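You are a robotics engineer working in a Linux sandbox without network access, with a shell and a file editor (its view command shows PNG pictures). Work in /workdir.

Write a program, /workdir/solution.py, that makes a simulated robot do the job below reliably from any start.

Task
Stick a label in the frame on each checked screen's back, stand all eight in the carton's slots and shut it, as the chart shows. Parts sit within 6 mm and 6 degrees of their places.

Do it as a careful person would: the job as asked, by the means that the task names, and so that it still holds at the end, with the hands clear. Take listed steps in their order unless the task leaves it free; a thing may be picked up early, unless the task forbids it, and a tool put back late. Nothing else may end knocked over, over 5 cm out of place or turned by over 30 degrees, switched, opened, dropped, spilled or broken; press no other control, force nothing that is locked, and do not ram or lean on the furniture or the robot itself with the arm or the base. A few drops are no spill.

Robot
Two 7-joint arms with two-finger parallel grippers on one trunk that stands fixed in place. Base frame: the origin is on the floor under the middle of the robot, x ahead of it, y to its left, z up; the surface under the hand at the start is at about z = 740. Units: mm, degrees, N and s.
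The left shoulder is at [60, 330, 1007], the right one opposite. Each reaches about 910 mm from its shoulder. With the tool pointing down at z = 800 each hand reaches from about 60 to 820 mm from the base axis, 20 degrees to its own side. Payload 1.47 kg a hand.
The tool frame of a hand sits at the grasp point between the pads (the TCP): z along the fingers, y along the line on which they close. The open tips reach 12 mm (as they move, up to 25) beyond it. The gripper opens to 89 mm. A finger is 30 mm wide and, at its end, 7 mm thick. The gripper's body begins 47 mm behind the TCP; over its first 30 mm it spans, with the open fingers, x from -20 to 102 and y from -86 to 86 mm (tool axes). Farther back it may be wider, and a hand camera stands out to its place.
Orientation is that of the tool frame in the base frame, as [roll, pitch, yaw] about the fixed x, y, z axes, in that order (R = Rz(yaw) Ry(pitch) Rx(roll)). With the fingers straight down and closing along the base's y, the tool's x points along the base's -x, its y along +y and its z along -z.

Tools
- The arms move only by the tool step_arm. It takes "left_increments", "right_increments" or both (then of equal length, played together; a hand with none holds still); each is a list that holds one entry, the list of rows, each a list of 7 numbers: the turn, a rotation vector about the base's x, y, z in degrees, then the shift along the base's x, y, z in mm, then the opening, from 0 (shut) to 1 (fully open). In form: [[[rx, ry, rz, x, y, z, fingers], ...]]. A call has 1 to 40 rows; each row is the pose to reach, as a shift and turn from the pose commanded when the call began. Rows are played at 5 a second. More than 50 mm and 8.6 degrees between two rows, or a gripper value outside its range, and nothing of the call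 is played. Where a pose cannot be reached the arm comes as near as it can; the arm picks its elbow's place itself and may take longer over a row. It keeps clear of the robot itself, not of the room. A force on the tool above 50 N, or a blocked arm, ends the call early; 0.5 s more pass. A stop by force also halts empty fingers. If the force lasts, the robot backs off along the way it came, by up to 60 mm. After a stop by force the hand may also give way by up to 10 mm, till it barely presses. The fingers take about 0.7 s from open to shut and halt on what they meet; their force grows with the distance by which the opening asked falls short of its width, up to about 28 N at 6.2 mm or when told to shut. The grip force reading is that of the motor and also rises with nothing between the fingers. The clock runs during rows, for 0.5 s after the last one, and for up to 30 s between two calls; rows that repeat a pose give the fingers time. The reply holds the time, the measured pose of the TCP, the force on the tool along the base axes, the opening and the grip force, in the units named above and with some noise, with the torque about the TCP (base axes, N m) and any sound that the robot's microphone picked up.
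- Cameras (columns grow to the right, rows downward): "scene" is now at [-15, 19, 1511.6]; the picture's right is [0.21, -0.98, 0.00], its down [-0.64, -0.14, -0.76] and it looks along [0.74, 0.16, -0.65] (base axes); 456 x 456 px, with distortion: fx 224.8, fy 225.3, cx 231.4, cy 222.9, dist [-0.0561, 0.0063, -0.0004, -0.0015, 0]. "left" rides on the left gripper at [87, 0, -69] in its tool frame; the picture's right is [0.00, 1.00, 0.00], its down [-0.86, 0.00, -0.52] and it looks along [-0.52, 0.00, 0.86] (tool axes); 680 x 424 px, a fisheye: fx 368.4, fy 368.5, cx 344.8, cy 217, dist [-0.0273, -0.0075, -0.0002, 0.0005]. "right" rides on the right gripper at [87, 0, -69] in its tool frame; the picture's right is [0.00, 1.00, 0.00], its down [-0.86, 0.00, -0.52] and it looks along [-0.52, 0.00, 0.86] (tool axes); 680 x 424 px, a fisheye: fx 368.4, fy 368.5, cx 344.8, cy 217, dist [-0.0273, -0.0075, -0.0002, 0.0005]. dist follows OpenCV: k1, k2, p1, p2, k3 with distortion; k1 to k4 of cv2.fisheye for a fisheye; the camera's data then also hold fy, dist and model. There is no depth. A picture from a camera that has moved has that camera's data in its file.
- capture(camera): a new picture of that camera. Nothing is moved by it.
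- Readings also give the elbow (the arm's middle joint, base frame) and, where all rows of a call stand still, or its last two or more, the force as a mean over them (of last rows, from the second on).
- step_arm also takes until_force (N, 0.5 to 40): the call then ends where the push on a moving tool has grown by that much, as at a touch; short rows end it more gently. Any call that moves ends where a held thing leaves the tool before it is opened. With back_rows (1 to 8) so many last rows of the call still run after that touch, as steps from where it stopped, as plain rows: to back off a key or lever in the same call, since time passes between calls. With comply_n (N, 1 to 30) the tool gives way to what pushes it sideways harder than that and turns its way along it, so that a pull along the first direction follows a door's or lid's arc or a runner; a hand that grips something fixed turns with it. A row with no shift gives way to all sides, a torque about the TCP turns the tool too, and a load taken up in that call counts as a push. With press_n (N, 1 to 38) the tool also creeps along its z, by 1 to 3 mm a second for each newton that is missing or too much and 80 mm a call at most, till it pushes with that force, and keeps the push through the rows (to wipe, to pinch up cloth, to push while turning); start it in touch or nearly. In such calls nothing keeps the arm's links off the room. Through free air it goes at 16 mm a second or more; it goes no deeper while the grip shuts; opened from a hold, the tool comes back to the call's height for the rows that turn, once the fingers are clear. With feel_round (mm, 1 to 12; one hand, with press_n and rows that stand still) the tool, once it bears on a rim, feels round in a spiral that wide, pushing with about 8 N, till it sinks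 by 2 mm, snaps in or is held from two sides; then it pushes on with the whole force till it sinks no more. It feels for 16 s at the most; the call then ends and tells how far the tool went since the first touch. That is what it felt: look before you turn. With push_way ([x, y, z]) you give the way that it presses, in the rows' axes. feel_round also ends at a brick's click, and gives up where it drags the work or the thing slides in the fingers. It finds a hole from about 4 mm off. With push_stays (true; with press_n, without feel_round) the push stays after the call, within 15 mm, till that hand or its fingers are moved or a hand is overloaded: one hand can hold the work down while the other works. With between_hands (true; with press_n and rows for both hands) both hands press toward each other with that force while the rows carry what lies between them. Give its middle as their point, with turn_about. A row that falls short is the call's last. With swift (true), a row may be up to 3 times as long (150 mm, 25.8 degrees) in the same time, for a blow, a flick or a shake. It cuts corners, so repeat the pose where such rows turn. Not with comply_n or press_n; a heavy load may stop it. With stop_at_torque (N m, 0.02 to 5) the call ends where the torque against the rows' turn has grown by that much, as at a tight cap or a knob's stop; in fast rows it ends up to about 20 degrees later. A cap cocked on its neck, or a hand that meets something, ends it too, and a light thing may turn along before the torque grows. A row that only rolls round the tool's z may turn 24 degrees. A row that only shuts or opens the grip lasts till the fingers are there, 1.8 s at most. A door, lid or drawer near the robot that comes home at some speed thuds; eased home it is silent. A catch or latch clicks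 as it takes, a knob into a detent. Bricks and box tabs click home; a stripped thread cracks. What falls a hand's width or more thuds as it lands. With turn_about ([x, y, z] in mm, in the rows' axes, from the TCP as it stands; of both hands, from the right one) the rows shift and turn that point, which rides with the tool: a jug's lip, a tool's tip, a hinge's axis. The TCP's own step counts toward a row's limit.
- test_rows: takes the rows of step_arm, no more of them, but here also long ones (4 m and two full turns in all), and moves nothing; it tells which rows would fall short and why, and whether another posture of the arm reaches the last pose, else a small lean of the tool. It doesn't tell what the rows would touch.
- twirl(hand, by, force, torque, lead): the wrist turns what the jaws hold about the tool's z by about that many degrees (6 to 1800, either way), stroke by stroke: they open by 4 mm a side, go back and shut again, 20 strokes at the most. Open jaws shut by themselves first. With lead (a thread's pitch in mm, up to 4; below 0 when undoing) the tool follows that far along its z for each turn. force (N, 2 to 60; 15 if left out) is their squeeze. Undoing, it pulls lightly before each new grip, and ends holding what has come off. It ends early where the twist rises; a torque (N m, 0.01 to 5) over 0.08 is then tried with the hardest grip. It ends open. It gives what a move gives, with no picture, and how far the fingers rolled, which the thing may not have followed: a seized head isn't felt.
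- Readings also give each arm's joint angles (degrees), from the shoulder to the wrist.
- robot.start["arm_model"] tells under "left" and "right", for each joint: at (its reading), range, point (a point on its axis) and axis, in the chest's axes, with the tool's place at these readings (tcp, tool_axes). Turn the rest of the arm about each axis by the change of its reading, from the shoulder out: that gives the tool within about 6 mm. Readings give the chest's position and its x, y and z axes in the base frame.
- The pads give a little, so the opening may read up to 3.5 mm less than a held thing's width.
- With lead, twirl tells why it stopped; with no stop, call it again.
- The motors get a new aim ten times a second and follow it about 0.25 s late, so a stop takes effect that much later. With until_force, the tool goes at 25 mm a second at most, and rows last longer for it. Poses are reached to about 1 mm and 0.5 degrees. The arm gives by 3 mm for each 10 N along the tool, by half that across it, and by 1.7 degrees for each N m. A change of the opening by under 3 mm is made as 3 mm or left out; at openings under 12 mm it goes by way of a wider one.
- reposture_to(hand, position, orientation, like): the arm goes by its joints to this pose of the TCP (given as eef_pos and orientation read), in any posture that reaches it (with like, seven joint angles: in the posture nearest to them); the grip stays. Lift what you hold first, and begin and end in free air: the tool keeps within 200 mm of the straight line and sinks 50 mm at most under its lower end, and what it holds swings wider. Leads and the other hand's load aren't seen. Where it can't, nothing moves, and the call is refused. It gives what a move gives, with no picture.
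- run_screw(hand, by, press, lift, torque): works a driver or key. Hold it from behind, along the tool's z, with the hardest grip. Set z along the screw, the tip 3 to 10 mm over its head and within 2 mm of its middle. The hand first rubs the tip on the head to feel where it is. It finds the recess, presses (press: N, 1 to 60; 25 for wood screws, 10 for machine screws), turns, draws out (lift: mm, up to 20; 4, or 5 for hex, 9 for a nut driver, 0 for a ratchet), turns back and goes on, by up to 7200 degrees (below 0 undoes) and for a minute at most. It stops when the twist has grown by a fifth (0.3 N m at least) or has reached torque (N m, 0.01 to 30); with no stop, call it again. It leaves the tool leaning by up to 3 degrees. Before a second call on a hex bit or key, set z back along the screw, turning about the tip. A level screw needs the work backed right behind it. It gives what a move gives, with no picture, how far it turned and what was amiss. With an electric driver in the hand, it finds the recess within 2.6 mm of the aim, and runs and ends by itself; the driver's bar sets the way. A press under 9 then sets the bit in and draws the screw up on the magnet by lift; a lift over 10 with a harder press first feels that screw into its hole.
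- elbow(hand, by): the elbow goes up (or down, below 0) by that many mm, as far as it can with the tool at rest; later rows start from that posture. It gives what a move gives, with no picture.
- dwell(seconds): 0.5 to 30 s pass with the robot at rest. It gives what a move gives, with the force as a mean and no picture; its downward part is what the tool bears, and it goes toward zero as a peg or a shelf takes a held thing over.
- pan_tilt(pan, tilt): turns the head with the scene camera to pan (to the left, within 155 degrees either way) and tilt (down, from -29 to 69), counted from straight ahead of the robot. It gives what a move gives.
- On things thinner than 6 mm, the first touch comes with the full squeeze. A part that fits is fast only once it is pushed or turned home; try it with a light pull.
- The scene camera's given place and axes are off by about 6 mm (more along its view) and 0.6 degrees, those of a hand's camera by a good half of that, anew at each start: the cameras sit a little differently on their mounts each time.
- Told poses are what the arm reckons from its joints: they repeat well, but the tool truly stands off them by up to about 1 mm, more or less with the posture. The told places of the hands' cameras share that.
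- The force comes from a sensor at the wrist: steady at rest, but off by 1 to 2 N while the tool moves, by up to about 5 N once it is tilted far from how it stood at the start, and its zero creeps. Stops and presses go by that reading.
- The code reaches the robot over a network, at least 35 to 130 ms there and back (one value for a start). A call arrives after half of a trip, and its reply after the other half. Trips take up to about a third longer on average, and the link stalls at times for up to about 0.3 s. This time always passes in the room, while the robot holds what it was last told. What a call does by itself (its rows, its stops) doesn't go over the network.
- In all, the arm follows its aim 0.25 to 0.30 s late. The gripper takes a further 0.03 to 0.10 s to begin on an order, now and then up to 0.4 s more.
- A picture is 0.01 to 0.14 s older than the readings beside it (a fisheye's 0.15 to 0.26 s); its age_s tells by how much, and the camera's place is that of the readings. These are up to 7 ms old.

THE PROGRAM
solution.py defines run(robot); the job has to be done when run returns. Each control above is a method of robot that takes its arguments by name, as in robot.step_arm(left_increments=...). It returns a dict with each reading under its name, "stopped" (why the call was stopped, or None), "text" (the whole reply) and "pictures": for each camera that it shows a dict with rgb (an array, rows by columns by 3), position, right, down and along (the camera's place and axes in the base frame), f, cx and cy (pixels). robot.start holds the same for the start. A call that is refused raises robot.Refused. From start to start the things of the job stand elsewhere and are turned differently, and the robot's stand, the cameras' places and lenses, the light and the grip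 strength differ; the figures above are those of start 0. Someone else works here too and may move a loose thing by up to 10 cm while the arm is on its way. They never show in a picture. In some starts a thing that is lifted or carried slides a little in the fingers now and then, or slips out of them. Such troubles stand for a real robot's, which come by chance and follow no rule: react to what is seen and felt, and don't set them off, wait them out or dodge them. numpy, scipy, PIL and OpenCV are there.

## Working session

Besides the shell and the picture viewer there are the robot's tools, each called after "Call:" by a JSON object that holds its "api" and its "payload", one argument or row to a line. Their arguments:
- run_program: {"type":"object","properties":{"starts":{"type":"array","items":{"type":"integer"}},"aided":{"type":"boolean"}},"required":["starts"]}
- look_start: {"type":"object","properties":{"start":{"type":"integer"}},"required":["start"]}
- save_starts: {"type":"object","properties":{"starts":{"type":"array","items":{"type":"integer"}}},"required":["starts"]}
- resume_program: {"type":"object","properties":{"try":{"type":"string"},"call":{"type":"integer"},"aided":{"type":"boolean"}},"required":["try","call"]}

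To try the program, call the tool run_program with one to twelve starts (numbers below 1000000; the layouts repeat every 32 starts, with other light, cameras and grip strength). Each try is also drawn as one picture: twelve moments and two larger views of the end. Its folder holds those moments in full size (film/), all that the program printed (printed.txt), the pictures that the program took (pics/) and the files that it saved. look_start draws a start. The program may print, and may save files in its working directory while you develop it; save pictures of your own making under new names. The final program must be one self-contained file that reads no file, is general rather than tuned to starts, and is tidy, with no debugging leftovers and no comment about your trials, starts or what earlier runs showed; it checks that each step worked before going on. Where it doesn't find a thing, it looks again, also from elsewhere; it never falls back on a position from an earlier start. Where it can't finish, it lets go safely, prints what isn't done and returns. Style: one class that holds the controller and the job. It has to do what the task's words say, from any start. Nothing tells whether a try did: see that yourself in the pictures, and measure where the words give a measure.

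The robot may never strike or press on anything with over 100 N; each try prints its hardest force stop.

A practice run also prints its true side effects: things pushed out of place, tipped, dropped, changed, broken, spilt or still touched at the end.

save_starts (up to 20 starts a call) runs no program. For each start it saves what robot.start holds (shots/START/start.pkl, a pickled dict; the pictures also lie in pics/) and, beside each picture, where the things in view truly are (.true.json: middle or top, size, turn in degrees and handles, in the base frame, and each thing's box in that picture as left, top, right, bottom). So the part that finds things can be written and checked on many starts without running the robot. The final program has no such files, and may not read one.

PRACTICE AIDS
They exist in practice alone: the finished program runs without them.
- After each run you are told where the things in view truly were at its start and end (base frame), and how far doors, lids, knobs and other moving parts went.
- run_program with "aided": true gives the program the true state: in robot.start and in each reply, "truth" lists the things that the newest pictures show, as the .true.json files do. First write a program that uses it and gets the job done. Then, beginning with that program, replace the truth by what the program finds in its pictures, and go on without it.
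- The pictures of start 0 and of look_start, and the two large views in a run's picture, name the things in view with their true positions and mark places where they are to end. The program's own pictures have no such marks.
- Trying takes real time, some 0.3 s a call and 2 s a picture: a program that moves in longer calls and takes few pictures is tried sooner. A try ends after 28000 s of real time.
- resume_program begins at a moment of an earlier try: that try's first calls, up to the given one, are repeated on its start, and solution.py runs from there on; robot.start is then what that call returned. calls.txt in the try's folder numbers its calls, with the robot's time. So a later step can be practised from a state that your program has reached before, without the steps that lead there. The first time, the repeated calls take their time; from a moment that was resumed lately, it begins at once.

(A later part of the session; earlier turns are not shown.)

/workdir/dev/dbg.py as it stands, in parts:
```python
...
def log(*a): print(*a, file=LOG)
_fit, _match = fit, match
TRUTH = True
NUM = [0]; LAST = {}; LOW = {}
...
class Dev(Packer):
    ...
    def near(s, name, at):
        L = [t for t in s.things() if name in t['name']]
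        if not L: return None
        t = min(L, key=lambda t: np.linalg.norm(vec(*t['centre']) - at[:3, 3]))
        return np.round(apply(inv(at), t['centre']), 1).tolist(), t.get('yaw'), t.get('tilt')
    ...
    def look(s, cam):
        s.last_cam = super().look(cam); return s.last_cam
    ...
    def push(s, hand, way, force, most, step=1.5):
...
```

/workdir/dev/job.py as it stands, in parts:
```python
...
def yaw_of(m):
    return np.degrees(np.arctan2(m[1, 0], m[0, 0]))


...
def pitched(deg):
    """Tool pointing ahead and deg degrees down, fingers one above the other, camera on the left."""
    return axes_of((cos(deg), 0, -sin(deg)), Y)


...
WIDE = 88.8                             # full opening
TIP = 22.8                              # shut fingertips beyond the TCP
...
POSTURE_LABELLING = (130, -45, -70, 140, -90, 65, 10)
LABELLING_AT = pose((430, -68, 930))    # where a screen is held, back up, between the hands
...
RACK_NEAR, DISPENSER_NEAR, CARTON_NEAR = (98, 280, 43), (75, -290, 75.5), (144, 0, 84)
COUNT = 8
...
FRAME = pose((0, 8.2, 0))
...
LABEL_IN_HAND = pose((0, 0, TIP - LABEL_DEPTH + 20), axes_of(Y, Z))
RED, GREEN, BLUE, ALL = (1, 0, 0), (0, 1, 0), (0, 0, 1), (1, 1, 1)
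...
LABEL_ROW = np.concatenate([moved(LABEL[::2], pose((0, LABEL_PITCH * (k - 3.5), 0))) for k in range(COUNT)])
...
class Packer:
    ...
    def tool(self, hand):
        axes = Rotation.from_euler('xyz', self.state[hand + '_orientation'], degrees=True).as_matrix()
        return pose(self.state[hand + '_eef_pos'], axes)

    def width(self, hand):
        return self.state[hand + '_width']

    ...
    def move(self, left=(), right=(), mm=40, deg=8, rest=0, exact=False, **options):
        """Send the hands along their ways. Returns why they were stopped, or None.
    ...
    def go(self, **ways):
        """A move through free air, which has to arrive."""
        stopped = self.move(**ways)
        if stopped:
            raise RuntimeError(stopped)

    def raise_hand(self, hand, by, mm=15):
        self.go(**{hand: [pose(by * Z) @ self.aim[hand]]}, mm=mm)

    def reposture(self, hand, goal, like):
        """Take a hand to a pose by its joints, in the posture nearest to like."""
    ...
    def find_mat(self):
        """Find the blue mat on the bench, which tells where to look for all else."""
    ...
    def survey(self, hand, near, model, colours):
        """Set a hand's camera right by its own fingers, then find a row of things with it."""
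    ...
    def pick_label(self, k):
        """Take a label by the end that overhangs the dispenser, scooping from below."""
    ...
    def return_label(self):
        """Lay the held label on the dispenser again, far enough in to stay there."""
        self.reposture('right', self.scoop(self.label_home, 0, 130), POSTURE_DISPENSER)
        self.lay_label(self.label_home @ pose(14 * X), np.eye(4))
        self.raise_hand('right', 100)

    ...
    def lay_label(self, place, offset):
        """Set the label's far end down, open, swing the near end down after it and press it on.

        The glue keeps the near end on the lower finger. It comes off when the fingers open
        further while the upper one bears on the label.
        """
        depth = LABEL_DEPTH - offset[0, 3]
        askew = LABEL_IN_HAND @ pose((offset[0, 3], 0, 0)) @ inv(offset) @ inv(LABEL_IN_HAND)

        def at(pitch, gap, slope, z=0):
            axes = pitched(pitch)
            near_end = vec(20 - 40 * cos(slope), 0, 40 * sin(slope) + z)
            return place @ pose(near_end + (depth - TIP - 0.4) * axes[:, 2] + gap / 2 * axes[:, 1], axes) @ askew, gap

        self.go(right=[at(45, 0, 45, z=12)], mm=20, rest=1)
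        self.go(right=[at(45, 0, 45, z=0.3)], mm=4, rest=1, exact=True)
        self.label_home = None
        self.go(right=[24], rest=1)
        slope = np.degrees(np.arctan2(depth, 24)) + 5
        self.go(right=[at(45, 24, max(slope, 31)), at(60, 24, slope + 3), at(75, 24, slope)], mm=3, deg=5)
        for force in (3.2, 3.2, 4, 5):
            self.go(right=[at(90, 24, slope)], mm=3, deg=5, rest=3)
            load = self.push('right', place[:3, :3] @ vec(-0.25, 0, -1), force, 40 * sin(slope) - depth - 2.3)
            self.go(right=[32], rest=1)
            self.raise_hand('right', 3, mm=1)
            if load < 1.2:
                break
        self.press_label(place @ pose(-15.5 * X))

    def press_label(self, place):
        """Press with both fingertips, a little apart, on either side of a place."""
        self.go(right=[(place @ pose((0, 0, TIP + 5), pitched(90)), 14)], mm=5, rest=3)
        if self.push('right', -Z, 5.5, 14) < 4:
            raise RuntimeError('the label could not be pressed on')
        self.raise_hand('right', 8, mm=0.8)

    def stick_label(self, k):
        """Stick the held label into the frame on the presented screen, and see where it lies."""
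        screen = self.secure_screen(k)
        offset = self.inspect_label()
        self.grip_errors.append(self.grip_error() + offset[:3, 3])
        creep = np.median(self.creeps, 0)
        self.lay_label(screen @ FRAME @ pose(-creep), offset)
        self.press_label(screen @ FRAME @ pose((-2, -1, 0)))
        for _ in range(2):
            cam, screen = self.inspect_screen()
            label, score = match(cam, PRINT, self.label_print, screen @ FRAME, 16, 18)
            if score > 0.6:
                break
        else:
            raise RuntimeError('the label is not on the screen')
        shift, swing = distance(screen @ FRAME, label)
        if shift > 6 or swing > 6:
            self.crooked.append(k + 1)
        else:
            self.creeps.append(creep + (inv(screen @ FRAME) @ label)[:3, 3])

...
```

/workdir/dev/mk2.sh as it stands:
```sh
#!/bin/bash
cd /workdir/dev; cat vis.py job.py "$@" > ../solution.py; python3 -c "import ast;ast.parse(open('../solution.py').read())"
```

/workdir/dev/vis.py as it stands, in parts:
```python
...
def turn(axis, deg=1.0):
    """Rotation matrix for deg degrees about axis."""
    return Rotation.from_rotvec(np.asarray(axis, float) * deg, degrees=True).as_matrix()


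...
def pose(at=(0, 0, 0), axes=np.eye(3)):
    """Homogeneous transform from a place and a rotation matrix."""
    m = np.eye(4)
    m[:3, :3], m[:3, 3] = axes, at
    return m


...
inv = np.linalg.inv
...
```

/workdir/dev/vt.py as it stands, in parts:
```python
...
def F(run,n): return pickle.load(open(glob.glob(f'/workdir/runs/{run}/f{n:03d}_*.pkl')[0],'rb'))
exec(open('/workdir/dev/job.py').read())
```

```bash
cd /workdir/runs; tail -n +51 039_start7/log.txt | cut -c1-200; tail -25 039_start7/calls.txt | tr '\n' ';'; cat 039_start7/printed.txt; ls 039_start7
```

```text
t=69.7 stick_label/stick_label/lay_label/lay_label/press_label/push/push right [413.0, -59.3, 951.9] err [0.4 0.5 -1.9 0 0.2 0] F [-0.53 -1.26  5.87] w 13.9 q [131, -43, -77, 121, -44, 75, -18]
t=71.0 stick_label/stick_label/lay_label/lay_label/press_label/raise_hand right [411.8, -59.9, 957.5] err [-0.2 -0.7 0.5 0.1 0.1 0] F [ 0.1 -0.1  0.3] w 13.9 q [130, -43, -77, 120, -43, 76, -19]
X d7.3 n F0.0 z1.8 w24.0 t0 far33.0 | T F5.6 z-0.9 w13.9 t2 far33.0 |
t=72.9 stick_label/stick_label/press_label right [427.1, -60.3, 957.3] err [-0.4 0.1 0.1 0.1 0.1 0] F [-0.01 -0.16  0.17] w 13.9 q [132, -43, -79, 118, -43, 76, -20]
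t=74.3 stick_label/stick_label/press_label/push/push right [427.0, -60.3, 955.3] err [-0.4 0 0.6 0.1 0.1 0] F [0.03 0.02 0.22] w 13.9 q [132, -43, -80, 118, -43, 76, -20]
t=75.8 stick_label/stick_label/press_label/push/push right [427.2, -60.1, 954.6] err [-0.2 0.2 -0.2 0.1 0.1 0] F [0.05 0.03 0.66] w 13.9 q [132, -43, -80, 118, -43, 76, -20]
t=77.3 stick_label/stick_label/press_label/push/push right [427.3, -60.0, 953.2] err [-0.1 0.3 -0.3 0 0.1 0] F [0.06 0.04 2.72] w 13.9 q [132, -43, -80, 118, -43, 76, -20]
t=78.7 stick_label/stick_label/press_label/push/push right [427.5, -59.8, 952.8] err [0.1 0.5 -0.9 0 0.1 0] F [-0.26 -0.22  4.02] w 13.9 q [132, -43, -80, 119, -44, 75, -20]
t=80.2 stick_label/stick_label/press_label/push/push right [427.4, -59.9, 952.8] err [0 0.4 -1.4 0 0.1 0] F [-0.32 -0.4   4.17] w 13.9 q [132, -43, -80, 119, -44, 75, -20]
t=81.7 stick_label/stick_label/press_label/push/push right [427.4, -60.0, 952.6] err [-0.1 0.4 -1.7 0 0.1 0] F [ 0.05 -0.53  4.72] w 13.9 q [132, -43, -80, 119, -44, 75, -20]
t=83.1 stick_label/stick_label/press_label/push/push right [427.3, -60.0, 952.7] err [-0.1 0.3 -2.3 0 0.1 0] F [-0.12 -0.59  4.9 ] w 13.9 q [132, -43, -80, 119, -44, 75, -20]
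t=84.2 stick_label/stick_label/press_label/raise_hand right [427.1, -60.4, 957.8] err [-0.5 0.1 0.6 0.1 0.1 0] F [0.1 0.2 0.1] w 13.9 q [132, -42, -79, 118, -43, 76, -20]
t=85.7 stick_label/stick_label/inspect_screen/inspect_screen/face_off right [454.5, -59.8, 1013.4] err [-0.4 -0.2 0.1 0.3 -0.1 0.1] F [0.11 0.04 0.49] w 13.9 q [136, -41, -80, 106, -40, 85, -25]
  fit 12 SCREEN [429.3 -67.6 929.2 0.5 -0.1 -0.1] share 0.75
  slide 0.4 0.5 [-0.6 0.3 -0.5]
  match 13 [10.4 -13.4 0 0 0 -20.5] score 0.59
t=88.9 stick_label/stick_label/inspect_screen/inspect_screen/face_off right [454.5, -59.9, 1013.2] err [-0.5 -0.2 0.3 0.3 -0.1 0.1] F [0.09 0.24 0.16] w 13.9 q [136, -41, -80, 106, -40, 85, -25]
  fit 14 SCREEN [429.2 -67.4 929.4 0.3 -0.2 -0.1] share 0.69
  slide 0.5 0.4 [-0.6 0.4 -0.4]
  match 15 [10.5 -13.7 0 0 0 -20.5] score 0.58
t=91.8 lift_hands right [424.2, -99.5, 1013.3] err [0.4 -0.3 -0.1 -0.1 0.1 0] F [-0.2  0.3  0.3] w 13.9 q [123, -44, -69, 116, -40, 85, -25]
t=93.3 lift_hands left [439.5, 19.2, 999.8] err [0.3 -0.2 -0.3 0.1 0 -0.1] F [-0.5  0.6 -1.5] w 2.9 q [-10, 5, 21, 139, 98, 82, -55]
t=97.1 let_go/return_screen left [404.2, 337.6, 950.0] err [0.2 -0.6 -0.5 -0.2 -0.1 0] F [-0.3  0.3 -0.6] w 2.9 q [-17, -24, 14, 143, 7, 61, -98]
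t=98.2 let_go/return_screen/lower_screen left [403.6, 338.0, 919.0] err [-0.2 0 0.5 -0.2 0 -0.1] F [ 0.1  0.2 -0.4] w 2.9 q [-17, -22, 15, 146, 7, 55, -98]
t=99.1 let_go/return_screen/lower_screen left [403.7, 337.9, 917.3] err [-0.1 -0.1 0.2 0.3 -0.1 -0.1] F [-0.1  0.1 -0.4] w 2.9 q [-17, -22, 15, 147, 7, 54, -98]
t=103.3 let_go/return_screen/lower_screen left [404.1, 338.2, 831.0] err [-0.4 -0.5 -0.5 0.3 -0.1 -0.1] F [-0.3  0.  -0.5] w 2.9 q [-17, -11, 16, 154, 6, 36, -96]
t=104.6 let_go/return_screen/lower_screen left [404.1, 338.2, 830.8] err [-0.4 -0.5 -0.3 0.3 -0.1 -0.1] F [-0.06  0.07 -0.14] w 7.9 q [-17, -11, 16, 154, 6, 36, -96]
t=105.9 let_go/return_screen/lower_screen/raise_hand left [403.6, 337.9, 875.6] err [-0.1 0 -0.1 0.3 -0.1 -0.1] F [-0.2  0.3 -0.3] w 7.9 q [-16, -18, 14, 151, 7, 46, -97]
t=107.3 let_go/return_screen/raise_hand left [403.6, 337.9, 936.4] err [-0.1 0 -0.9 0.4 -0.1 -0.1] F [ 0.   0.3 -0.1] w 7.9 q [-15, -24, 13, 145, 7, 58, -97]
45 69.7 s step_arm;46 69.9 s capture;47 71.0 s step_arm;48 72.9 s step_arm;49 74.3 s step_arm;50 75.8 s step_arm;51 77.3 s step_arm;52 78.7 s step_arm;53 80.2 s step_arm;54 81.7 s step_arm;55 83.1 s step_arm;56 84.2 s step_arm;57 85.7 s step_arm;58 85.8 s capture;59 88.9 s step_arm;60 89.0 s capture;61 91.8 s step_arm;62 93.3 s step_arm;63 97.1 s step_arm;64 98.2 s step_arm;65 99.1 s step_arm;66 103.3 s step_arm;67 104.6 s step_arm;68 105.9 s step_arm;69 107.3 s step_arm;Stopped: the label is not on the screen.
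labels  rounds 0
low {'MAT': 0.7, 'other': 1.0, 'RACK_ROW': 0.61, 'LABEL_ROW': 0.99, 'LABEL': 0.98, 'SCREEN_TOP': 0.63, 'SCREEN': 0.69, 'match': 0.58} t=107
Not done: 8 screens have no label; 8 screens are not in their slots; the dust flaps are not folded in; the lid is not shut.
calls.txt
f001_MAT.pkl
f002_other.pkl
f003_MAT.pkl
f004_RACK_ROW.pkl
f005_other.pkl
f006_MAT.pkl
f007_LABEL_ROW.pkl
f008_LABEL.pkl
f009_SCREEN_TOP.pkl
f010_SCREEN.pkl
f011_match.pkl
f012_SCREEN.pkl
f013_match.pkl
f014_SCREEN.pkl
f015_match.pkl
film
film.png
log.txt
pics
printed.txt
solution.py
state_cycle0.pkl
```

```bash
cd /workdir/dev; cat > x13.py <<'EOF'
class Exp(Dev):
    def work(self):
        self.opening['left'] = 0; self.opening['right'] = 14
        screen = pose((429.3, -67.6, 929.3)); frame = screen @ FRAME
        home = self.aim['right']
        def st():
            self.look('right')
            c, yaw, t = self.near('label', frame); s, ys, _ = self.near('checked screen', frame)
            print(f'label {c} yaw {yaw + 90:.0f} t{t} screen {s} {ys} F {self.force("right")} tau {self.state["right_torque"]}')
            return frame @ pose((c[0], c[1], 0), turn(Z, yaw + 90))
        label = st()
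        for force in (2.5, 5):
            self.go(right=[(label @ pose((0, 0, TIP + 5), pitched(90)), 14)], mm=10, rest=3)
            print(self.push('right', -Z, force, 14))
            step = frame @ inv(label)
            d = inv(label) @ frame
            half = label @ pose(d[:3, 3] / 2, turn(Z, yaw_of(d) / 2)) @ inv(label)
            self.go(right=[half @ self.aim['right']], mm=1, deg=2, rest=2)
            st()
            self.raise_hand('right', 8, mm=0.8)
            self.go(right=[home], rest=1)
            label = st()
def run(robot):
    Exp(robot).work()
EOF
./mk2.sh dbg.py x13.py
```

```text
(no output)
```

Call:
{"api": "resume_program", "payload": {
  "try": "039_start7",
  "call": 57,
  "aided": true
}}

```text
start 7: the program ran to its end; ended at 124 s after 25 calls; force stops 0; side effects: lcd is still touched; picture: runs/061_start7/film.png
truly, at the start (base frame, mm): checked screen middle [405.0, 380.0, 783.0], turned 0.0 degrees; stock label middle [487.0, -78.0, 815.0], turned -90.0 degrees; checked screen middle [435.0, 380.0, 783.0], turned 0.0 degrees; stock label middle [487.0, -110.0, 815.0], turned -90.0 degrees; checked screen middle [465.0, 380.0, 783.0], turned 0.0 degrees; stock label middle [487.0, -142.0, 815.0], turned -90.0 degrees; checked screen middle [495.0, 380.0, 783.0], turned 0.0 degrees; stock label middle [487.0, -174.0, 815.0], turned -90.0 degrees; checked screen middle [525.0, 380.0, 783.0], turned 0.0 degrees; stock label middle [487.0, -206.0, 815.0], turned -90.0 degrees; checked screen middle [555.0, 380.0, 783.0], turned 0.0 degrees; stock label middle [487.0, -238.0, 815.0], turned -90.0 degrees; checked screen middle [585.0, 380.0, 783.0], turned 0.0 degrees; stock label middle [487.0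, -270.0, 815.0], turned -90.0 degrees; checked screen middle [615.0, 380.0, 783.0], turned 0.0 degrees; stock label middle [487.0, -302.0, 815.0], turned -90.0 degrees
truly, at the end (base frame, mm): checked screen middle [430.0, -67.0, 927.0], turned -90.0 degrees; stock label middle [487.0, -78.0, 815.0], turned -90.0 degrees; checked screen middle [435.0, 380.0, 783.0], turned 0.0 degrees; stock label middle [487.0, -110.0, 815.0], turned -90.0 degrees; checked screen middle [465.0, 380.0, 783.0], turned 0.0 degrees; stock label middle [487.0, -142.0, 815.0], turned -90.0 degrees; checked screen middle [495.0, 380.0, 783.0], turned 0.0 degrees; stock label middle [487.0, -174.0, 815.0], turned -90.0 degrees; checked screen middle [525.0, 380.0, 783.0], turned 0.0 degrees; stock label middle [487.0, -206.0, 815.0], turned -90.0 degrees; checked screen middle [555.0, 380.0, 783.0], turned 0.0 degrees; stock label middle [487.0, -238.0, 815.0], turned -90.0 degrees; stock label middle [487.0, -270.0, 815.0], turned -90.0 degrees; stock label middle [441.0, -72.0, 929.0], turned -127.0 degrees; slotted screen carton right dust flap middle [554.0, -3.0, 837.0], turned to 142.0 degrees (shut 0.0, open 150.0); slotted screen carton lid middle [650.0, 100.0, 887.0], turned to 112.0 degrees (shut 0.0, open 175.0)
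truly, parts that move: slotted screen carton right dust flap turns from 0 (shut) to 150 (open) degrees: 142 at the start, 142 to 142 on the way, 142 at the end; slotted screen carton lid turns from 0 (shut) to 175 (open) degrees: 112 at the start, 112 to 112 on the way, 112 at the end
label [11.7, -12.6, -0.3] yaw -37 t1 screen [0.7, -7.6, -2.3] -90.0 F [0.11 0.04 0.49] tau [-0.03, 0.0, -0.01]
2.45
label [11.7, -12.6, -1.3] yaw -36 t1 screen [-0.3, -7.6, -3.3] -90.0 F [ 1.12 -0.59  3.29] tau [-0.05, 0.0, -0.01]
label [11.7, -12.6, -0.3] yaw -37 t1 screen [0.7, -7.6, -2.3] -90.0 F [0.1 0.5 0.2] tau [-0.07, 0.01, -0.01]
4.45
label [10.7, -11.6, -2.3] yaw -36 t0 screen [-0.3, -6.6, -4.3] -90.0 F [ 2.02 -1.48  5.04] tau [-0.04, -0.05, -0.03]
label [11.7, -12.6, -0.3] yaw -37 t0 screen [0.7, -7.6, -2.3] -90.0 F [0.2 0.1 0.1] tau [-0.01, 0.03, -0.01]
```

```bash
cd /workdir/dev; cat > x14.py <<'EOF'
class Exp(Dev):
    def do_job(self):
        self.find_mat()
        self.dispenser = self.survey('right', DISPENSER_NEAR, LABEL_ROW, BLUE)
        self.go(right=[24])
        a = LABELLING_AT @ pose((-10, 8, 105), pitched(45)); b = pose((454.5, -59.4, 1013.4), pitched(90))
        def st():
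            self.look('right'); hand = self.tool('right') @ LABEL_IN_HAND
            c, yaw, t = self.near('label', hand)
            return t, c, f'w{self.width("right")} t{t} {c} y{yaw + 90:.0f};'
        for k in range(COUNT):
            self.pick_label(k)
            self.reposture('right', a, POSTURE_LABELLING)
            out = ''
            for i in range(4):
                self.go(right=[b, b, b, a, a, a] * 20)
                self.go(right=[7], rest=2); t, c, m = st()
                log('Y', k, i, self.state['clock'], m)
                if abs(t - 45) > 4 or abs(c[0]) > 8:
                    out += 'L'; print('latch', k, i, self.state['clock'], m); 
                    self.label_home = None; self.go(right=[0], rest=1); break
                out += '.'
                self.go(right=[0], rest=1)
            print(k, out)
            if 'L' in out:
                for g in (30, 0, 30): self.go(right=[g], rest=1)
            else:
                self.return_label()
    def lift_hands(self): pass
    def report(self): pass
def run(robot):
    Exp(robot).work()
EOF
python3 - <<'EOF'
s=open('/workdir/dev/job.py').read()
old=s[s.index("        self.press_label(place @ pose(-15.5 * X))"):s.index("    def stick_label")]
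new='''        self.go(right=[place @ pose((-20, 0, TIP + 5), pitched(90))], mm=5, rest=3)
        if self.push('right', -Z, 4.5, 14) < 3:
            raise RuntimeError('the label could not be pressed on')
        self.raise_hand('right', 8, mm=0.8)

'''
s=s.replace(old,new).replace("        self.press_label(screen @ FRAME @ pose((-2, -1, 0)))\n","")
open('/workdir/dev/job.py','w').write(s)
EOF
sed -i 's/^TRUTH = True/TRUTH = False/' dbg.py; ./mk2.sh dbg.py x14.py
```

```text
(no output)
```

Call:
{"api": "run_program", "payload": {
  "starts": [7,4],
  "aided": true
}}

```text
start 7: the program ran to its end; ended at 379 s after 101 calls; force stops 0; side effects: lcd label is still touched; picture: runs/062_start7/film.png
truly, at the start (base frame, mm): checked screen middle [405.0, 380.0, 783.0], turned 0.0 degrees; stock label middle [487.0, -78.0, 815.0], turned -90.0 degrees; checked screen middle [435.0, 380.0, 783.0], turned 0.0 degrees; stock label middle [487.0, -110.0, 815.0], turned -90.0 degrees; checked screen middle [465.0, 380.0, 783.0], turned 0.0 degrees; stock label middle [487.0, -142.0, 815.0], turned -90.0 degrees; checked screen middle [495.0, 380.0, 783.0], turned 0.0 degrees; stock label middle [487.0, -174.0, 815.0], turned -90.0 degrees; checked screen middle [525.0, 380.0, 783.0], turned 0.0 degrees; stock label middle [487.0, -206.0, 815.0], turned -90.0 degrees; checked screen middle [555.0, 380.0, 783.0], turned 0.0 degrees; stock label middle [487.0, -238.0, 815.0], turned -90.0 degrees; checked screen middle [585.0, 380.0, 783.0], turned 0.0 degrees; stock label middle [487.0, -270.0, 815.0], turned -90.0 degrees; checked screen middle [615.0, 380.0, 783.0], turned 0.0 degrees; stock label middle [487.0, -302.0, 815.0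], turned -90.0 degrees
truly, at the end (base frame, mm): checked screen middle [405.0, 380.0, 783.0], turned 0.0 degrees; stock label middle [487.0, -78.0, 815.0], turned -90.0 degrees; checked screen middle [435.0, 380.0, 783.0], turned 0.0 degrees; stock label middle [487.0, -110.0, 815.0], turned -90.0 degrees; checked screen middle [465.0, 380.0, 783.0], turned 0.0 degrees; stock label middle [487.0, -142.0, 815.0], turned -90.0 degrees; checked screen middle [495.0, 380.0, 783.0], turned 0.0 degrees; stock label middle [460.0, -183.0, 740.0], turned -83.0 degrees; checked screen middle [525.0, 380.0, 783.0], turned 0.0 degrees; stock label middle [468.0, -179.0, 883.0], turned -77.0 degrees; checked screen middle [555.0, 380.0, 783.0], turned 0.0 degrees; stock label middle [452.0, -54.0, 741.0], turned -75.0 degrees; checked screen middle [585.0, 380.0, 783.0], turned 0.0 degrees; stock label middle [464.0, -42.0, 740.0], turned 89.0 degrees; checked screen middle [615.0, 380.0, 783.0], turned 0.0 degrees; stock label middle [444.0, -7.0, 740.0], turned 170.0 degrees
latch 0 0 90.0 w7.2 t54 [1.2, -5.2, -6.8] y7;
0 L
!! t=182 k=0   ['heard: thud'] w 88.8 7.9 at [[419.6, -59.3, 1034.2]]
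latch 1 0 182.0 w7.9 t59 [0.5, -4.7, -7.4] y-1;
1 L
!! t=274 k=0   ['heard: thud'] w 88.8 7.9 at [[419.3, -59.9, 1034.2]]
latch 2 0 274.5 w7.9 t58 [0.7, -3.1, -7.4] y7;
2 L
!! t=366 k=0   ['heard: thud'] w 88.8 7.9 at [[419.2, -59.2, 1035.2]]
latch 3 0 366.4 w7.9 t57 [0.0, -6.0, -6.7] y10;
3 L
Stopped: a label could not be taken.

start 4: the program ran to its end; ended at 94 s after 47 calls; force stops 0; side effects: none; picture: runs/062_start4/film.png
truly, at the start (base frame, mm): checked screen middle [405.0, 230.0, 783.0], turned 0.0 degrees; stock label middle [487.0, -228.0, 815.0], turned -90.0 degrees; checked screen middle [435.0, 230.0, 783.0], turned 0.0 degrees; stock label middle [487.0, -260.0, 815.0], turned -90.0 degrees; checked screen middle [465.0, 230.0, 783.0], turned 0.0 degrees; stock label middle [487.0, -292.0, 815.0], turned -90.0 degrees; checked screen middle [495.0, 230.0, 783.0], turned 0.0 degrees; stock label middle [487.0, -324.0, 815.0], turned -90.0 degrees; checked screen middle [525.0, 230.0, 783.0], turned 0.0 degrees; stock label middle [487.0, -356.0, 815.0], turned -90.0 degrees; checked screen middle [555.0, 230.0, 783.0], turned 0.0 degrees; stock label middle [487.0, -388.0, 815.0], turned -90.0 degrees; checked screen middle [585.0, 230.0, 783.0], turned 0.0 degrees; stock label middle [487.0, -420.0, 815.0], turned -90.0 degrees; checked screen middle [615.0, 230.0, 783.0], turned 0.0 degrees; stock label middle [487.0, -452.0, 815.0], turned -90.0 degrees
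truly, at the end (base frame, mm): checked screen middle [405.0, 230.0, 783.0], turned 0.0 degrees; stock label middle [487.0, -228.0, 815.0], turned -90.0 degrees; checked screen middle [435.0, 230.0, 783.0], turned 0.0 degrees; stock label middle [487.0, -260.0, 815.0], turned -90.0 degrees; checked screen middle [465.0, 230.0, 783.0], turned 0.0 degrees; stock label middle [487.0, -292.0, 815.0], turned -90.0 degrees; checked screen middle [495.0, 230.0, 783.0], turned 0.0 degrees; stock label middle [487.0, -324.0, 815.0], turned -90.0 degrees; checked screen middle [525.0, 230.0, 783.0], turned 0.0 degrees; stock label middle [487.0, -356.0, 815.0], turned -90.0 degrees; checked screen middle [555.0, 230.0, 783.0], turned 0.0 degrees; stock label middle [487.0, -388.0, 815.0], turned -90.0 degrees; checked screen middle [585.0, 230.0, 783.0], turned 0.0 degrees; stock label middle [487.0, -420.0, 815.0], turned -90.0 degrees; checked screen middle [615.0, 230.0, 783.0], turned 0.0 degrees; stock label middle [502.0, -451.0, 815.0], turned -91.0 degrees
!! t=45 k=0  the right arm fell short [] w 88.0 0.4 at [[450.9, -52.2, 1014.5]]
Stopped: the right arm fell short.
```

```bash
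cd /workdir/dev; cat > x14.py <<'EOF'
class Exp(Dev):
    def do_job(self):
        self.find_mat()
        self.dispenser = self.survey('right', DISPENSER_NEAR, LABEL_ROW, BLUE)
        self.go(right=[24])
        a = LABELLING_AT @ pose((-10, 8, 105), pitched(45)); b = pose((454.5, -59.4, 1013.4), pitched(90))
        c = pose((35, 0, -22)) @ a
        def st():
            self.look('right'); hand = self.tool('right') @ LABEL_IN_HAND
            c, yaw, t = self.near('label', hand)
            return f'w{self.width("right")} t{t} {c} y{yaw + 90:.0f};'
        for k in range(COUNT):
            self.pick_label(k)
            self.reposture('right', a, POSTURE_LABELLING)
            out = [st()]
            for i in range(2):
                for j in range(5):
                    if k % 4 == 0: self.move(right=[b, b, b, a], rest=2)
                    if k % 4 == 1: self.move(right=[b, b, b, a], deg=2.5, rest=2)
                    if k % 4 == 2: self.move(right=[c, c, c, a], mm=7, rest=2)
                    if k % 4 == 3: self.move(right=[b] if j == 0 else [a] if j == 4 else [b] * 10, rest=6)
                out.append(st())
            self.go(right=[7], rest=2); out.append(st())
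            self.go(right=[0], rest=1)
            print(k, *out)
            self.return_label()
    def lift_hands(self): pass
    def report(self): pass
def run(robot):
    Exp(robot).work()
EOF
./mk2.sh dbg.py x14.py
```

```text
(no output)
```

Call:
{"api": "run_program", "payload": {
  "starts": [7,4],
  "aided": true
}}

```text
start 7: the program ran to its end; ended at 944 s after 461 calls; force stops 0; side effects: none; picture: runs/063_start7/film.png
truly, at the start (base frame, mm): checked screen middle [405.0, 380.0, 783.0], turned 0.0 degrees; stock label middle [487.0, -78.0, 815.0], turned -90.0 degrees; checked screen middle [435.0, 380.0, 783.0], turned 0.0 degrees; stock label middle [487.0, -110.0, 815.0], turned -90.0 degrees; checked screen middle [465.0, 380.0, 783.0], turned 0.0 degrees; stock label middle [487.0, -142.0, 815.0], turned -90.0 degrees; checked screen middle [495.0, 380.0, 783.0], turned 0.0 degrees; stock label middle [487.0, -174.0, 815.0], turned -90.0 degrees; checked screen middle [525.0, 380.0, 783.0], turned 0.0 degrees; stock label middle [487.0, -206.0, 815.0], turned -90.0 degrees; checked screen middle [555.0, 380.0, 783.0], turned 0.0 degrees; stock label middle [487.0, -238.0, 815.0], turned -90.0 degrees; checked screen middle [585.0, 380.0, 783.0], turned 0.0 degrees; stock label middle [487.0, -270.0, 815.0], turned -90.0 degrees; checked screen middle [615.0, 380.0, 783.0], turned 0.0 degrees; stock label middle [487.0, -302.0, 815.0], turned -90.0 degrees
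truly, at the end (base frame, mm): checked screen middle [405.0, 380.0, 783.0], turned 0.0 degrees; stock label middle [501.0, -76.0, 815.0], turned -89.0 degrees; checked screen middle [435.0, 380.0, 783.0], turned 0.0 degrees; stock label middle [501.0, -109.0, 815.0], turned -90.0 degrees; checked screen middle [465.0, 380.0, 783.0], turned 0.0 degrees; stock label middle [503.0, -143.0, 815.0], turned -94.0 degrees; checked screen middle [495.0, 380.0, 783.0], turned 0.0 degrees; stock label middle [502.0, -171.0, 815.0], turned -86.0 degrees; checked screen middle [525.0, 380.0, 783.0], turned 0.0 degrees; stock label middle [501.0, -204.0, 815.0], turned -88.0 degrees; checked screen middle [555.0, 380.0, 783.0], turned 0.0 degrees; stock label middle [502.0, -240.0, 815.0], turned -93.0 degrees; checked screen middle [585.0, 380.0, 783.0], turned 0.0 degrees; stock label middle [503.0, -267.0, 815.0], turned -85.0 degrees; checked screen middle [615.0, 380.0, 783.0], turned 0.0 degrees; stock label middle [501.0, -300.0, 815.0], turned -86.0 degrees
0 w0.5 t45 [-1.7, 1.4, -0.1] y1; w0.5 t45 [-1.1, 0.8, -0.9] y0; w0.5 t45 [-0.9, 0.2, -0.3] y1; w7.7 t44 [0.5, 3.2, -3.3] y4;
1 w0.5 t45 [-0.7, 1.5, -0.6] y1; w0.5 t45 [-0.6, 1.2, -0.3] y3; w0.5 t45 [0.2, 1.6, -0.8] y4; w7.9 t45 [0.9, 3.6, -4.3] y6;
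2 w0.5 t45 [-0.6, -0.6, -0.3] y-1; w0.5 t45 [-1.1, -0.5, -0.6] y-1; w0.5 t45 [-1.1, -0.6, -0.6] y-1; w6.5 t45 [0.2, -1.5, -3.3] y-3;
3 w0.5 t45 [-0.5, 1.2, 0.1] y1; w0.5 t45 [-0.3, 0.6, 0.2] y2; w0.5 t45 [-0.3, 0.7, -0.1] y2; w7.2 t44 [0.4, 1.7, -3.6] y4;
4 w0.5 t45 [-0.6, 0.6, -0.3] y0; w0.5 t45 [-0.6, 0.8, -0.4] y1; w0.5 t45 [0.3, -0.4, -0.1] y2; w7.2 t45 [0.9, 2.6, -3.6] y5;
5 w0.5 t45 [-0.2, 1.1, -0.8] y-1; w0.5 t45 [0.6, 1.1, -0.5] y-1; w0.5 t45 [0.2, 1.0, -0.7] y-2; w7.7 t45 [1.6, -1.0, -3.5] y-4;
6 w0.5 t45 [-0.4, 1.1, -0.2] y0; w0.5 t45 [-0.6, 0.7, -0.4] y0; w0.5 t45 [-0.5, 0.7, -0.0] y1; w7.2 t44 [0.2, 1.7, -3.7] y2;
!! t=856 k=0 pick_label/pick_label row 6 (right hand): the held thing left the tool; th [] w 88.8 0.5 at [[468.1, -78.8, 923.1]]
7 w0.5 t45 [-1.0, 0.6, -0.1] y2; w0.5 t45 [-1.3, 1.0, -0.7] y1; w0.5 t45 [-1.3, 1.1, -0.4] y1; w7.9 t44 [0.1, 2.1, -3.5] y3;

start 4: the program ran to its end; ended at 923 s after 462 calls; force stops 0; side effects: none; picture: runs/063_start4/film.png
truly, at the start (base frame, mm): checked screen middle [405.0, 230.0, 783.0], turned 0.0 degrees; stock label middle [487.0, -228.0, 815.0], turned -90.0 degrees; checked screen middle [435.0, 230.0, 783.0], turned 0.0 degrees; stock label middle [487.0, -260.0, 815.0], turned -90.0 degrees; checked screen middle [465.0, 230.0, 783.0], turned 0.0 degrees; stock label middle [487.0, -292.0, 815.0], turned -90.0 degrees; checked screen middle [495.0, 230.0, 783.0], turned 0.0 degrees; stock label middle [487.0, -324.0, 815.0], turned -90.0 degrees; checked screen middle [525.0, 230.0, 783.0], turned 0.0 degrees; stock label middle [487.0, -356.0, 815.0], turned -90.0 degrees; checked screen middle [555.0, 230.0, 783.0], turned 0.0 degrees; stock label middle [487.0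, -388.0, 815.0], turned -90.0 degrees; checked screen middle [585.0, 230.0, 783.0], turned 0.0 degrees; stock label middle [487.0, -420.0, 815.0], turned -90.0 degrees; checked screen middle [615.0, 230.0, 783.0], turned 0.0 degrees; stock label middle [487.0, -452.0, 815.0], turned -90.0 degrees
truly, at the end (base frame, mm): checked screen middle [405.0, 230.0, 783.0], turned 0.0 degrees; stock label middle [503.0, -227.0, 815.0], turned -88.0 degrees; checked screen middle [435.0, 230.0, 783.0], turned 0.0 degrees; stock label middle [504.0, -259.0, 815.0], turned -89.0 degrees; checked screen middle [465.0, 230.0, 783.0], turned 0.0 degrees; stock label middle [504.0, -296.0, 815.0], turned -88.0 degrees; checked screen middle [495.0, 230.0, 783.0], turned 0.0 degrees; stock label middle [503.0, -326.0, 815.0], turned -90.0 degrees; checked screen middle [525.0, 230.0, 783.0], turned 0.0 degrees; stock label middle [502.0, -354.0, 815.0], turned -89.0 degrees; checked screen middle [555.0, 230.0, 783.0], turned 0.0 degrees; stock label middle [503.0, -387.0, 815.0], turned -92.0 degrees; checked screen middle [585.0, 230.0, 783.0], turned 0.0 degrees; stock label middle [504.0, -418.0, 815.0], turned -90.0 degrees; checked screen middle [615.0, 230.0, 783.0], turned 0.0 degrees; stock label middle [503.0, -453.0, 815.0], turned -90.0 degrees
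0 w0.4 t45 [-1.7, -0.1, -0.1] y0; w0.4 t45 [-1.4, -0.1, 0.1] y1; w0.4 t45 [-0.5, -1.8, 0.3] y1; w6.5 t54 [0.2, -1.7, -4.8] y1;
1 w0.4 t45 [-2.1, 0.8, 0.6] y1; w0.4 t45 [-1.7, 0.9, 0.7] y2; w0.4 t45 [-2.3, 1.1, -0.3] y1; w7.6 t44 [-1.9, 1.2, -3.3] y2;
2 w0.4 t45 [-0.6, -0.1, -0.1] y-2; w0.4 t45 [-0.2, -0.6, 0.7] y-2; w0.4 t45 [-0.9, -0.6, 0.2] y-2; w7.6 t44 [0.6, -0.6, -2.6] y-3;
!! t=383 k=0  the right arm fell short [] w 88.0 0.4 at [[447.8, -54.5, 1016.0]]
!! t=397 k=0  the right arm fell short [] w 88.7 0.4 at [[426.8, -64.1, 1033.0]]
3 w0.4 t45 [-2.5, 1.3, 0.2] y2; w0.4 t46 [-2.6, 0.4, 0.2] y-1; w0.4 t45 [-2.6, 0.5, 0.3] y1; w7.6 t44 [-2.0, 1.5, -3.2] y3;
4 w0.4 t45 [-1.9, 0.2, 0.4] y1; w0.4 t45 [-0.8, -0.2, 0.5] y1; w0.4 t45 [-1.1, -1.2, -0.1] y1; w7.6 t51 [0.2, -1.3, -4.2] y1;
5 w0.4 t45 [-2.3, -0.0, 0.5] y0; w0.4 t45 [-1.9, -2.0, 0.7] y5; w0.4 t45 [-1.7, -2.3, 0.3] y7; w7.6 t51 [-1.0, -1.3, -4.6] y5;
6 w0.4 t45 [-1.6, -0.9, 0.4] y1; w0.4 t45 [-1.8, -0.3, 0.7] y1; w0.4 t45 [-2.0, -1.1, -0.1] y2; w7.2 t44 [-1.4, -1.1, -3.5] y2;
!! t=841 k=0  the right arm fell short [] w 88.0 0.4 at [[447.7, -55.3, 1015.3]]
!! t=856 k=0  the right arm fell short [] w 88.7 0.4 at [[427.2, -64.0, 1032.4]]
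7 w0.4 t45 [-1.4, -0.2, 0.6] y1; w0.4 t47 [-1.9, 0.5, 0.5] y-2; w0.4 t45 [-1.5, -0.0, 0.6] y1; w7.2 t44 [-0.7, 1.1, -2.8] y3;
```

```bash
cd /workdir/dev; cat > x11.py <<'EOF'
class Exp(Dev):
    def work(self):
        self.opening['left'] = WIDE; self.opening['right'] = 0
        def st():
            self.look('right'); hand = self.tool('right') @ LABEL_IN_HAND
            c, yaw, t = self.near('label', hand)
            return f'w{self.width("right")} f{self.state["right_finger_force"]} t{t} {c} y{yaw + 90:.0f};'
        self.go(right=[0], rest=2); print(st())
        for g in (0.3, 1, 2, 3, 4, 5, 5.5, 0.3, 7, 0.3, 7, 1.5, 7, 3):
            self.go(right=[g], rest=6); print(g, st())
def run(robot):
    Exp(robot).work()
EOF
./mk2.sh dbg.py x11.py; grep -n "press_label\|def lay_label" job.py
```

```text
492:    def lay_label(self, place, offset):
```

Call:
{"api": "resume_program", "payload": {
  "try": "039_start7",
  "call": 13,
  "aided": true
}}

```text
start 7: the program ran to its end; ended at 53 s after 30 calls; force stops 0; side effects: lcd label is still touched; picture: runs/064_start7/film.png
truly, at the start (base frame, mm): checked screen middle [405.0, 380.0, 783.0], turned 0.0 degrees; stock label middle [487.0, -78.0, 815.0], turned -90.0 degrees; checked screen middle [435.0, 380.0, 783.0], turned 0.0 degrees; stock label middle [487.0, -110.0, 815.0], turned -90.0 degrees; checked screen middle [465.0, 380.0, 783.0], turned 0.0 degrees; stock label middle [487.0, -142.0, 815.0], turned -90.0 degrees; checked screen middle [495.0, 380.0, 783.0], turned 0.0 degrees; stock label middle [487.0, -174.0, 815.0], turned -90.0 degrees; checked screen middle [525.0, 380.0, 783.0], turned 0.0 degrees; stock label middle [487.0, -206.0, 815.0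], turned -90.0 degrees; checked screen middle [555.0, 380.0, 783.0], turned 0.0 degrees; stock label middle [487.0, -238.0, 815.0], turned -90.0 degrees; checked screen middle [585.0, 380.0, 783.0], turned 0.0 degrees; stock label middle [487.0, -270.0, 815.0], turned -90.0 degrees; checked screen middle [615.0, 380.0, 783.0], turned 0.0 degrees; stock label middle [487.0, -302.0, 815.0], turned -90.0 degrees
truly, at the end (base frame, mm): checked screen middle [405.0, 380.0, 783.0], turned 0.0 degrees; stock label middle [487.0, -78.0, 815.0], turned -90.0 degrees; checked screen middle [435.0, 380.0, 783.0], turned 0.0 degrees; stock label middle [487.0, -110.0, 815.0], turned -90.0 degrees; checked screen middle [465.0, 380.0, 783.0], turned 0.0 degrees; stock label middle [487.0, -142.0, 815.0], turned -90.0 degrees; checked screen middle [495.0, 380.0, 783.0], turned 0.0 degrees; stock label middle [487.0, -174.0, 815.0], turned -90.0 degrees; checked screen middle [525.0, 380.0, 783.0], turned 0.0 degrees; stock label middle [487.0, -206.0, 815.0], turned -90.0 degrees; checked screen middle [555.0, 380.0, 783.0], turned 0.0 degrees; stock label middle [487.0, -238.0, 815.0], turned -90.0 degrees; checked screen middle [585.0, 380.0, 783.0], turned 0.0 degrees; stock label middle [487.0, -270.0, 815.0], turned -90.0 degrees; checked screen middle [615.0, 380.0, 783.0], turned 0.0 degrees; stock label middle [493.0, -308.0, 919.0], turned -103.0 degrees
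w0.5 f19.4 t45 [-1.6, -0.2, -0.4] y-1;
0.3 w0.5 f19.8 t45 [-1.6, -0.2, -0.4] y-1;
1 w0.5 f19.3 t45 [-1.6, -0.1, -0.4] y-1;
2 w0.5 f18.8 t45 [-1.6, -0.2, -0.4] y-1;
3 w0.5 f18.3 t45 [-1.6, -0.2, -0.4] y-1;
4 w0.5 f19.8 t45 [-1.6, -0.2, -0.4] y-1;
5 w0.5 f18.9 t45 [-1.6, -0.2, -0.4] y-1;
5.5 w5.5 f0.0 t45 [-0.9, -1.2, -2.6] y-4;
0.3 w0.5 f19.2 t45 [-0.9, -1.1, 0.3] y-4;
7 w7.9 f0.1 t45 [0.5, -2.2, -4.0] y-6;
0.3 w0.5 f18.9 t45 [-0.2, -2.2, -0.4] y-7;
7 w7.9 f0.1 t45 [0.5, -3.2, -4.0] y-8;
1.5 w0.5 f19.8 t45 [0.5, -3.2, 0.3] y-10;
7 w7.7 f0.1 t45 [1.2, -5.2, -3.3] y-11;
3 w3.1 f0.1 t45 [0.5, -5.1, -1.1] y-12;
```

```bash
cd /workdir/dev; cat > x14.py <<'EOF'
class Exp(Dev):
    def do_job(self):
        self.find_mat()
        self.dispenser = self.survey('right', DISPENSER_NEAR, LABEL_ROW, BLUE)
        self.go(right=[24])
        a = LABELLING_AT @ pose((-10, 8, 105), pitched(45)); b = pose((454.5, -59.4, 1013.4), pitched(90))
        def st():
            self.look('right'); hand = self.tool('right') @ LABEL_IN_HAND
            c, yaw, t = self.near('label', hand)
            return f'w{self.width("right")} t{t} {c} y{yaw + 90:.0f};'
        for k in range(4):
            self.pick_label(k)
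            out = [st()]
            self.go(right=[7], rest=2)
            if k % 2: self.go(right=[2.5], rest=2)
            out.append(st())
            self.reposture('right', a, POSTURE_LABELLING)
            self.move(right=[b], rest=2); out.append(st())
            for i in range(2):
                for j in range(4):
                    self.move(right=[b, b, b, a], rest=2)
                out.append(st())
            self.go(right=[0], rest=1)
            print(k, *out)
            self.return_label()
    def lift_hands(self): pass
    def report(self): pass
def run(robot):
    Exp(robot).work()
EOF
./mk2.sh dbg.py x14.py
```

```text
(no output)
```

Call:
{"api": "run_program", "payload": {
  "starts": [7,4],
  "aided": true
}}

```text
start 7: the program ran to its end; ended at 408 s after 230 calls; force stops 0; side effects: none; picture: runs/065_start7/film.png
truly, at the start (base frame, mm): checked screen middle [405.0, 380.0, 783.0], turned 0.0 degrees; stock label middle [487.0, -78.0, 815.0], turned -90.0 degrees; checked screen middle [435.0, 380.0, 783.0], turned 0.0 degrees; stock label middle [487.0, -110.0, 815.0], turned -90.0 degrees; checked screen middle [465.0, 380.0, 783.0], turned 0.0 degrees; stock label middle [487.0, -142.0, 815.0], turned -90.0 degrees; checked screen middle [495.0, 380.0, 783.0], turned 0.0 degrees; stock label middle [487.0, -174.0, 815.0], turned -90.0 degrees; checked screen middle [525.0, 380.0, 783.0], turned 0.0 degrees; stock label middle [487.0, -206.0, 815.0], turned -90.0 degrees; checked screen middle [555.0, 380.0, 783.0], turned 0.0 degrees; stock label middle [487.0, -238.0, 815.0], turned -90.0 degrees; checked screen middle [585.0, 380.0, 783.0], turned 0.0 degrees; stock label middle [487.0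, -270.0, 815.0], turned -90.0 degrees; checked screen middle [615.0, 380.0, 783.0], turned 0.0 degrees; stock label middle [487.0, -302.0, 815.0], turned -90.0 degrees
truly, at the end (base frame, mm): checked screen middle [405.0, 380.0, 783.0], turned 0.0 degrees; stock label middle [487.0, -78.0, 815.0], turned -90.0 degrees; checked screen middle [435.0, 380.0, 783.0], turned 0.0 degrees; stock label middle [487.0, -110.0, 815.0], turned -90.0 degrees; checked screen middle [465.0, 380.0, 783.0], turned 0.0 degrees; stock label middle [487.0, -142.0, 815.0], turned -90.0 degrees; checked screen middle [495.0, 380.0, 783.0], turned 0.0 degrees; stock label middle [487.0, -174.0, 815.0], turned -90.0 degrees; checked screen middle [525.0, 380.0, 783.0], turned 0.0 degrees; stock label middle [503.0, -196.0, 816.0], turned -65.0 degrees; checked screen middle [555.0, 380.0, 783.0], turned 0.0 degrees; stock label middle [508.0, -229.0, 815.0], turned -68.0 degrees; checked screen middle [585.0, 380.0, 783.0], turned 0.0 degrees; stock label middle [506.0, -261.0, 815.0], turned -67.0 degrees; checked screen middle [615.0, 380.0, 783.0], turned 0.0 degrees; stock label middle [506.0, -293.0, 815.0], turned -67.0 degrees
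0 w0.5 t45 [-1.1, 1.0, -0.0] y1; w7.7 t44 [-0.6, 1.8, -3.2] y2; w7.7 t89 [1.7, 11.2, -4.0] y1; w7.7 t44 [1.0, 11.8, -3.7] y22; w7.7 t44 [2.1, 10.4, -4.2] y20;
1 w0.5 t45 [-0.5, 0.6, -0.1] y1; w1.9 t44 [-0.1, 2.5, -0.7] y4; w1.9 t89 [2.3, 10.8, -1.1] y0; w1.9 t44 [1.3, 11.5, -0.7] y22; w1.9 t44 [1.8, 10.5, -1.5] y21;
2 w0.5 t45 [-0.2, 1.9, -0.0] y1; w7.7 t44 [0.3, 2.6, -3.2] y3; w7.7 t89 [2.3, 11.3, -3.6] y1; w7.7 t45 [2.0, 12.1, -3.3] y22; w7.7 t44 [1.7, 11.5, -3.7] y21;
3 w0.5 t45 [-0.4, 0.8, -0.4] y1; w2.9 t44 [0.7, 2.9, -1.8] y5; w2.9 t89 [2.2, 10.6, -1.5] y1; w2.4 t44 [2.0, 11.0, -1.0] y22; w2.4 t44 [1.7, 10.2, -0.7] y20;

start 4: the program ran to its end; ended at 388 s after 227 calls; force stops 0; side effects: none; picture: runs/065_start4/film.png
truly, at the start (base frame, mm): checked screen middle [405.0, 230.0, 783.0], turned 0.0 degrees; stock label middle [487.0, -228.0, 815.0], turned -90.0 degrees; checked screen middle [435.0, 230.0, 783.0], turned 0.0 degrees; stock label middle [487.0, -260.0, 815.0], turned -90.0 degrees; checked screen middle [465.0, 230.0, 783.0], turned 0.0 degrees; stock label middle [487.0, -292.0, 815.0], turned -90.0 degrees; checked screen middle [495.0, 230.0, 783.0], turned 0.0 degrees; stock label middle [487.0, -324.0, 815.0], turned -90.0 degrees; checked screen middle [525.0, 230.0, 783.0], turned 0.0 degrees; stock label middle [487.0, -356.0, 815.0], turned -90.0 degrees; checked screen middle [555.0, 230.0, 783.0], turned 0.0 degrees; stock label middle [487.0, -388.0, 815.0], turned -90.0 degrees; checked screen middle [585.0, 230.0, 783.0], turned 0.0 degrees; stock label middle [487.0, -420.0, 815.0], turned -90.0 degrees; checked screen middle [615.0, 230.0, 783.0], turned 0.0 degrees; stock label middle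 [487.0, -452.0, 815.0], turned -90.0 degrees
truly, at the end (base frame, mm): checked screen middle [405.0, 230.0, 783.0], turned 0.0 degrees; stock label middle [487.0, -228.0, 815.0], turned -90.0 degrees; checked screen middle [435.0, 230.0, 783.0], turned 0.0 degrees; stock label middle [487.0, -260.0, 815.0], turned -90.0 degrees; checked screen middle [465.0, 230.0, 783.0], turned 0.0 degrees; stock label middle [487.0, -292.0, 815.0], turned -90.0 degrees; checked screen middle [495.0, 230.0, 783.0], turned 0.0 degrees; stock label middle [487.0, -324.0, 815.0], turned -90.0 degrees; checked screen middle [525.0, 230.0, 783.0], turned 0.0 degrees; stock label middle [507.0, -346.0, 816.0], turned -63.0 degrees; checked screen middle [555.0, 230.0, 783.0], turned 0.0 degrees; stock label middle [509.0, -379.0, 815.0], turned -67.0 degrees; checked screen middle [585.0, 230.0, 783.0], turned 0.0 degrees; stock label middle [506.0, -412.0, 815.0], turned -65.0 degrees; checked screen middle [615.0, 230.0, 783.0], turned 0.0 degrees; stock label middle [510.0, -443.0, 815.0], turned -67.0 degrees
0 w0.4 t45 [-2.3, -0.6, 0.1] y1; w6.5 t44 [-1.1, 0.4, -2.6] y3; w6.5 t89 [1.4, 8.8, -2.0] y1; w6.5 t44 [1.3, 10.0, -2.4] y21; w6.5 t44 [1.1, 9.6, -2.2] y20;
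!! t=119 k=0  the right arm fell short [] w 88.0 1.5 at [[447.6, -54.8, 1015.7]]
!! t=122 k=0  the right arm fell short [] w 88.7 1.5 at [[427.1, -64.8, 1032.3]]
1 w0.4 t45 [-1.7, -1.4, 0.2] y0; w1.5 t44 [-0.9, 0.0, -0.6] y4; w1.5 t88 [0.8, 7.2, -0.2] y4; w1.5 t45 [0.8, 8.8, 0.0] y21; w1.5 t44 [0.5, 8.6, 0.0] y19;
2 w0.4 t45 [-2.2, 0.2, 0.3] y2; w7.6 t45 [-1.6, 0.3, -3.3] y3; w7.6 t89 [0.8, 10.1, -3.4] y1; w7.6 t45 [0.7, 9.9, -2.9] y21; w7.6 t45 [0.8, 9.6, -3.4] y20;
!! t=309 k=0  the right arm fell short [] w 88.0 2.1 at [[447.5, -55.2, 1015.7]]
!! t=312 k=0  the right arm fell short [] w 88.7 2.1 at [[427.4, -64.5, 1032.6]]
3 w0.4 t45 [-1.4, -0.7, -0.0] y2; w2.1 t45 [-0.7, 0.3, -0.7] y4; w2.1 t88 [0.9, 9.5, 0.2] y5; w2.1 t44 [1.1, 10.5, 0.0] y21; w2.1 t44 [1.6, 9.1, -0.6] y20;
```

```bash
cd /workdir/dev; cat > x11.py <<'EOF'
class Exp(Dev):
    def work(self):
        self.opening['left'] = 0; self.opening['right'] = 0
        frame = pose((429.3, -67.3, 929.4)) @ FRAME
        def st():
            self.look('right')
            c, yaw, t = self.near('label', frame)
            return f'w{self.width("right")} t{t} {c} y{yaw + 90:.0f} F{self.force("right")};'
        self.go(right=[0], rest=3); print(st())
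        print(self.push('right', -Z, 1.2, 4, 0.5), st(), self.tool('right')[:3, 3])
        for g in (8, 14, 24):
            self.go(right=[g], rest=2); print(g, st())
def run(robot):
    Exp(robot).work()
EOF
./mk2.sh dbg.py x11.py
```

```text
(no output)
```

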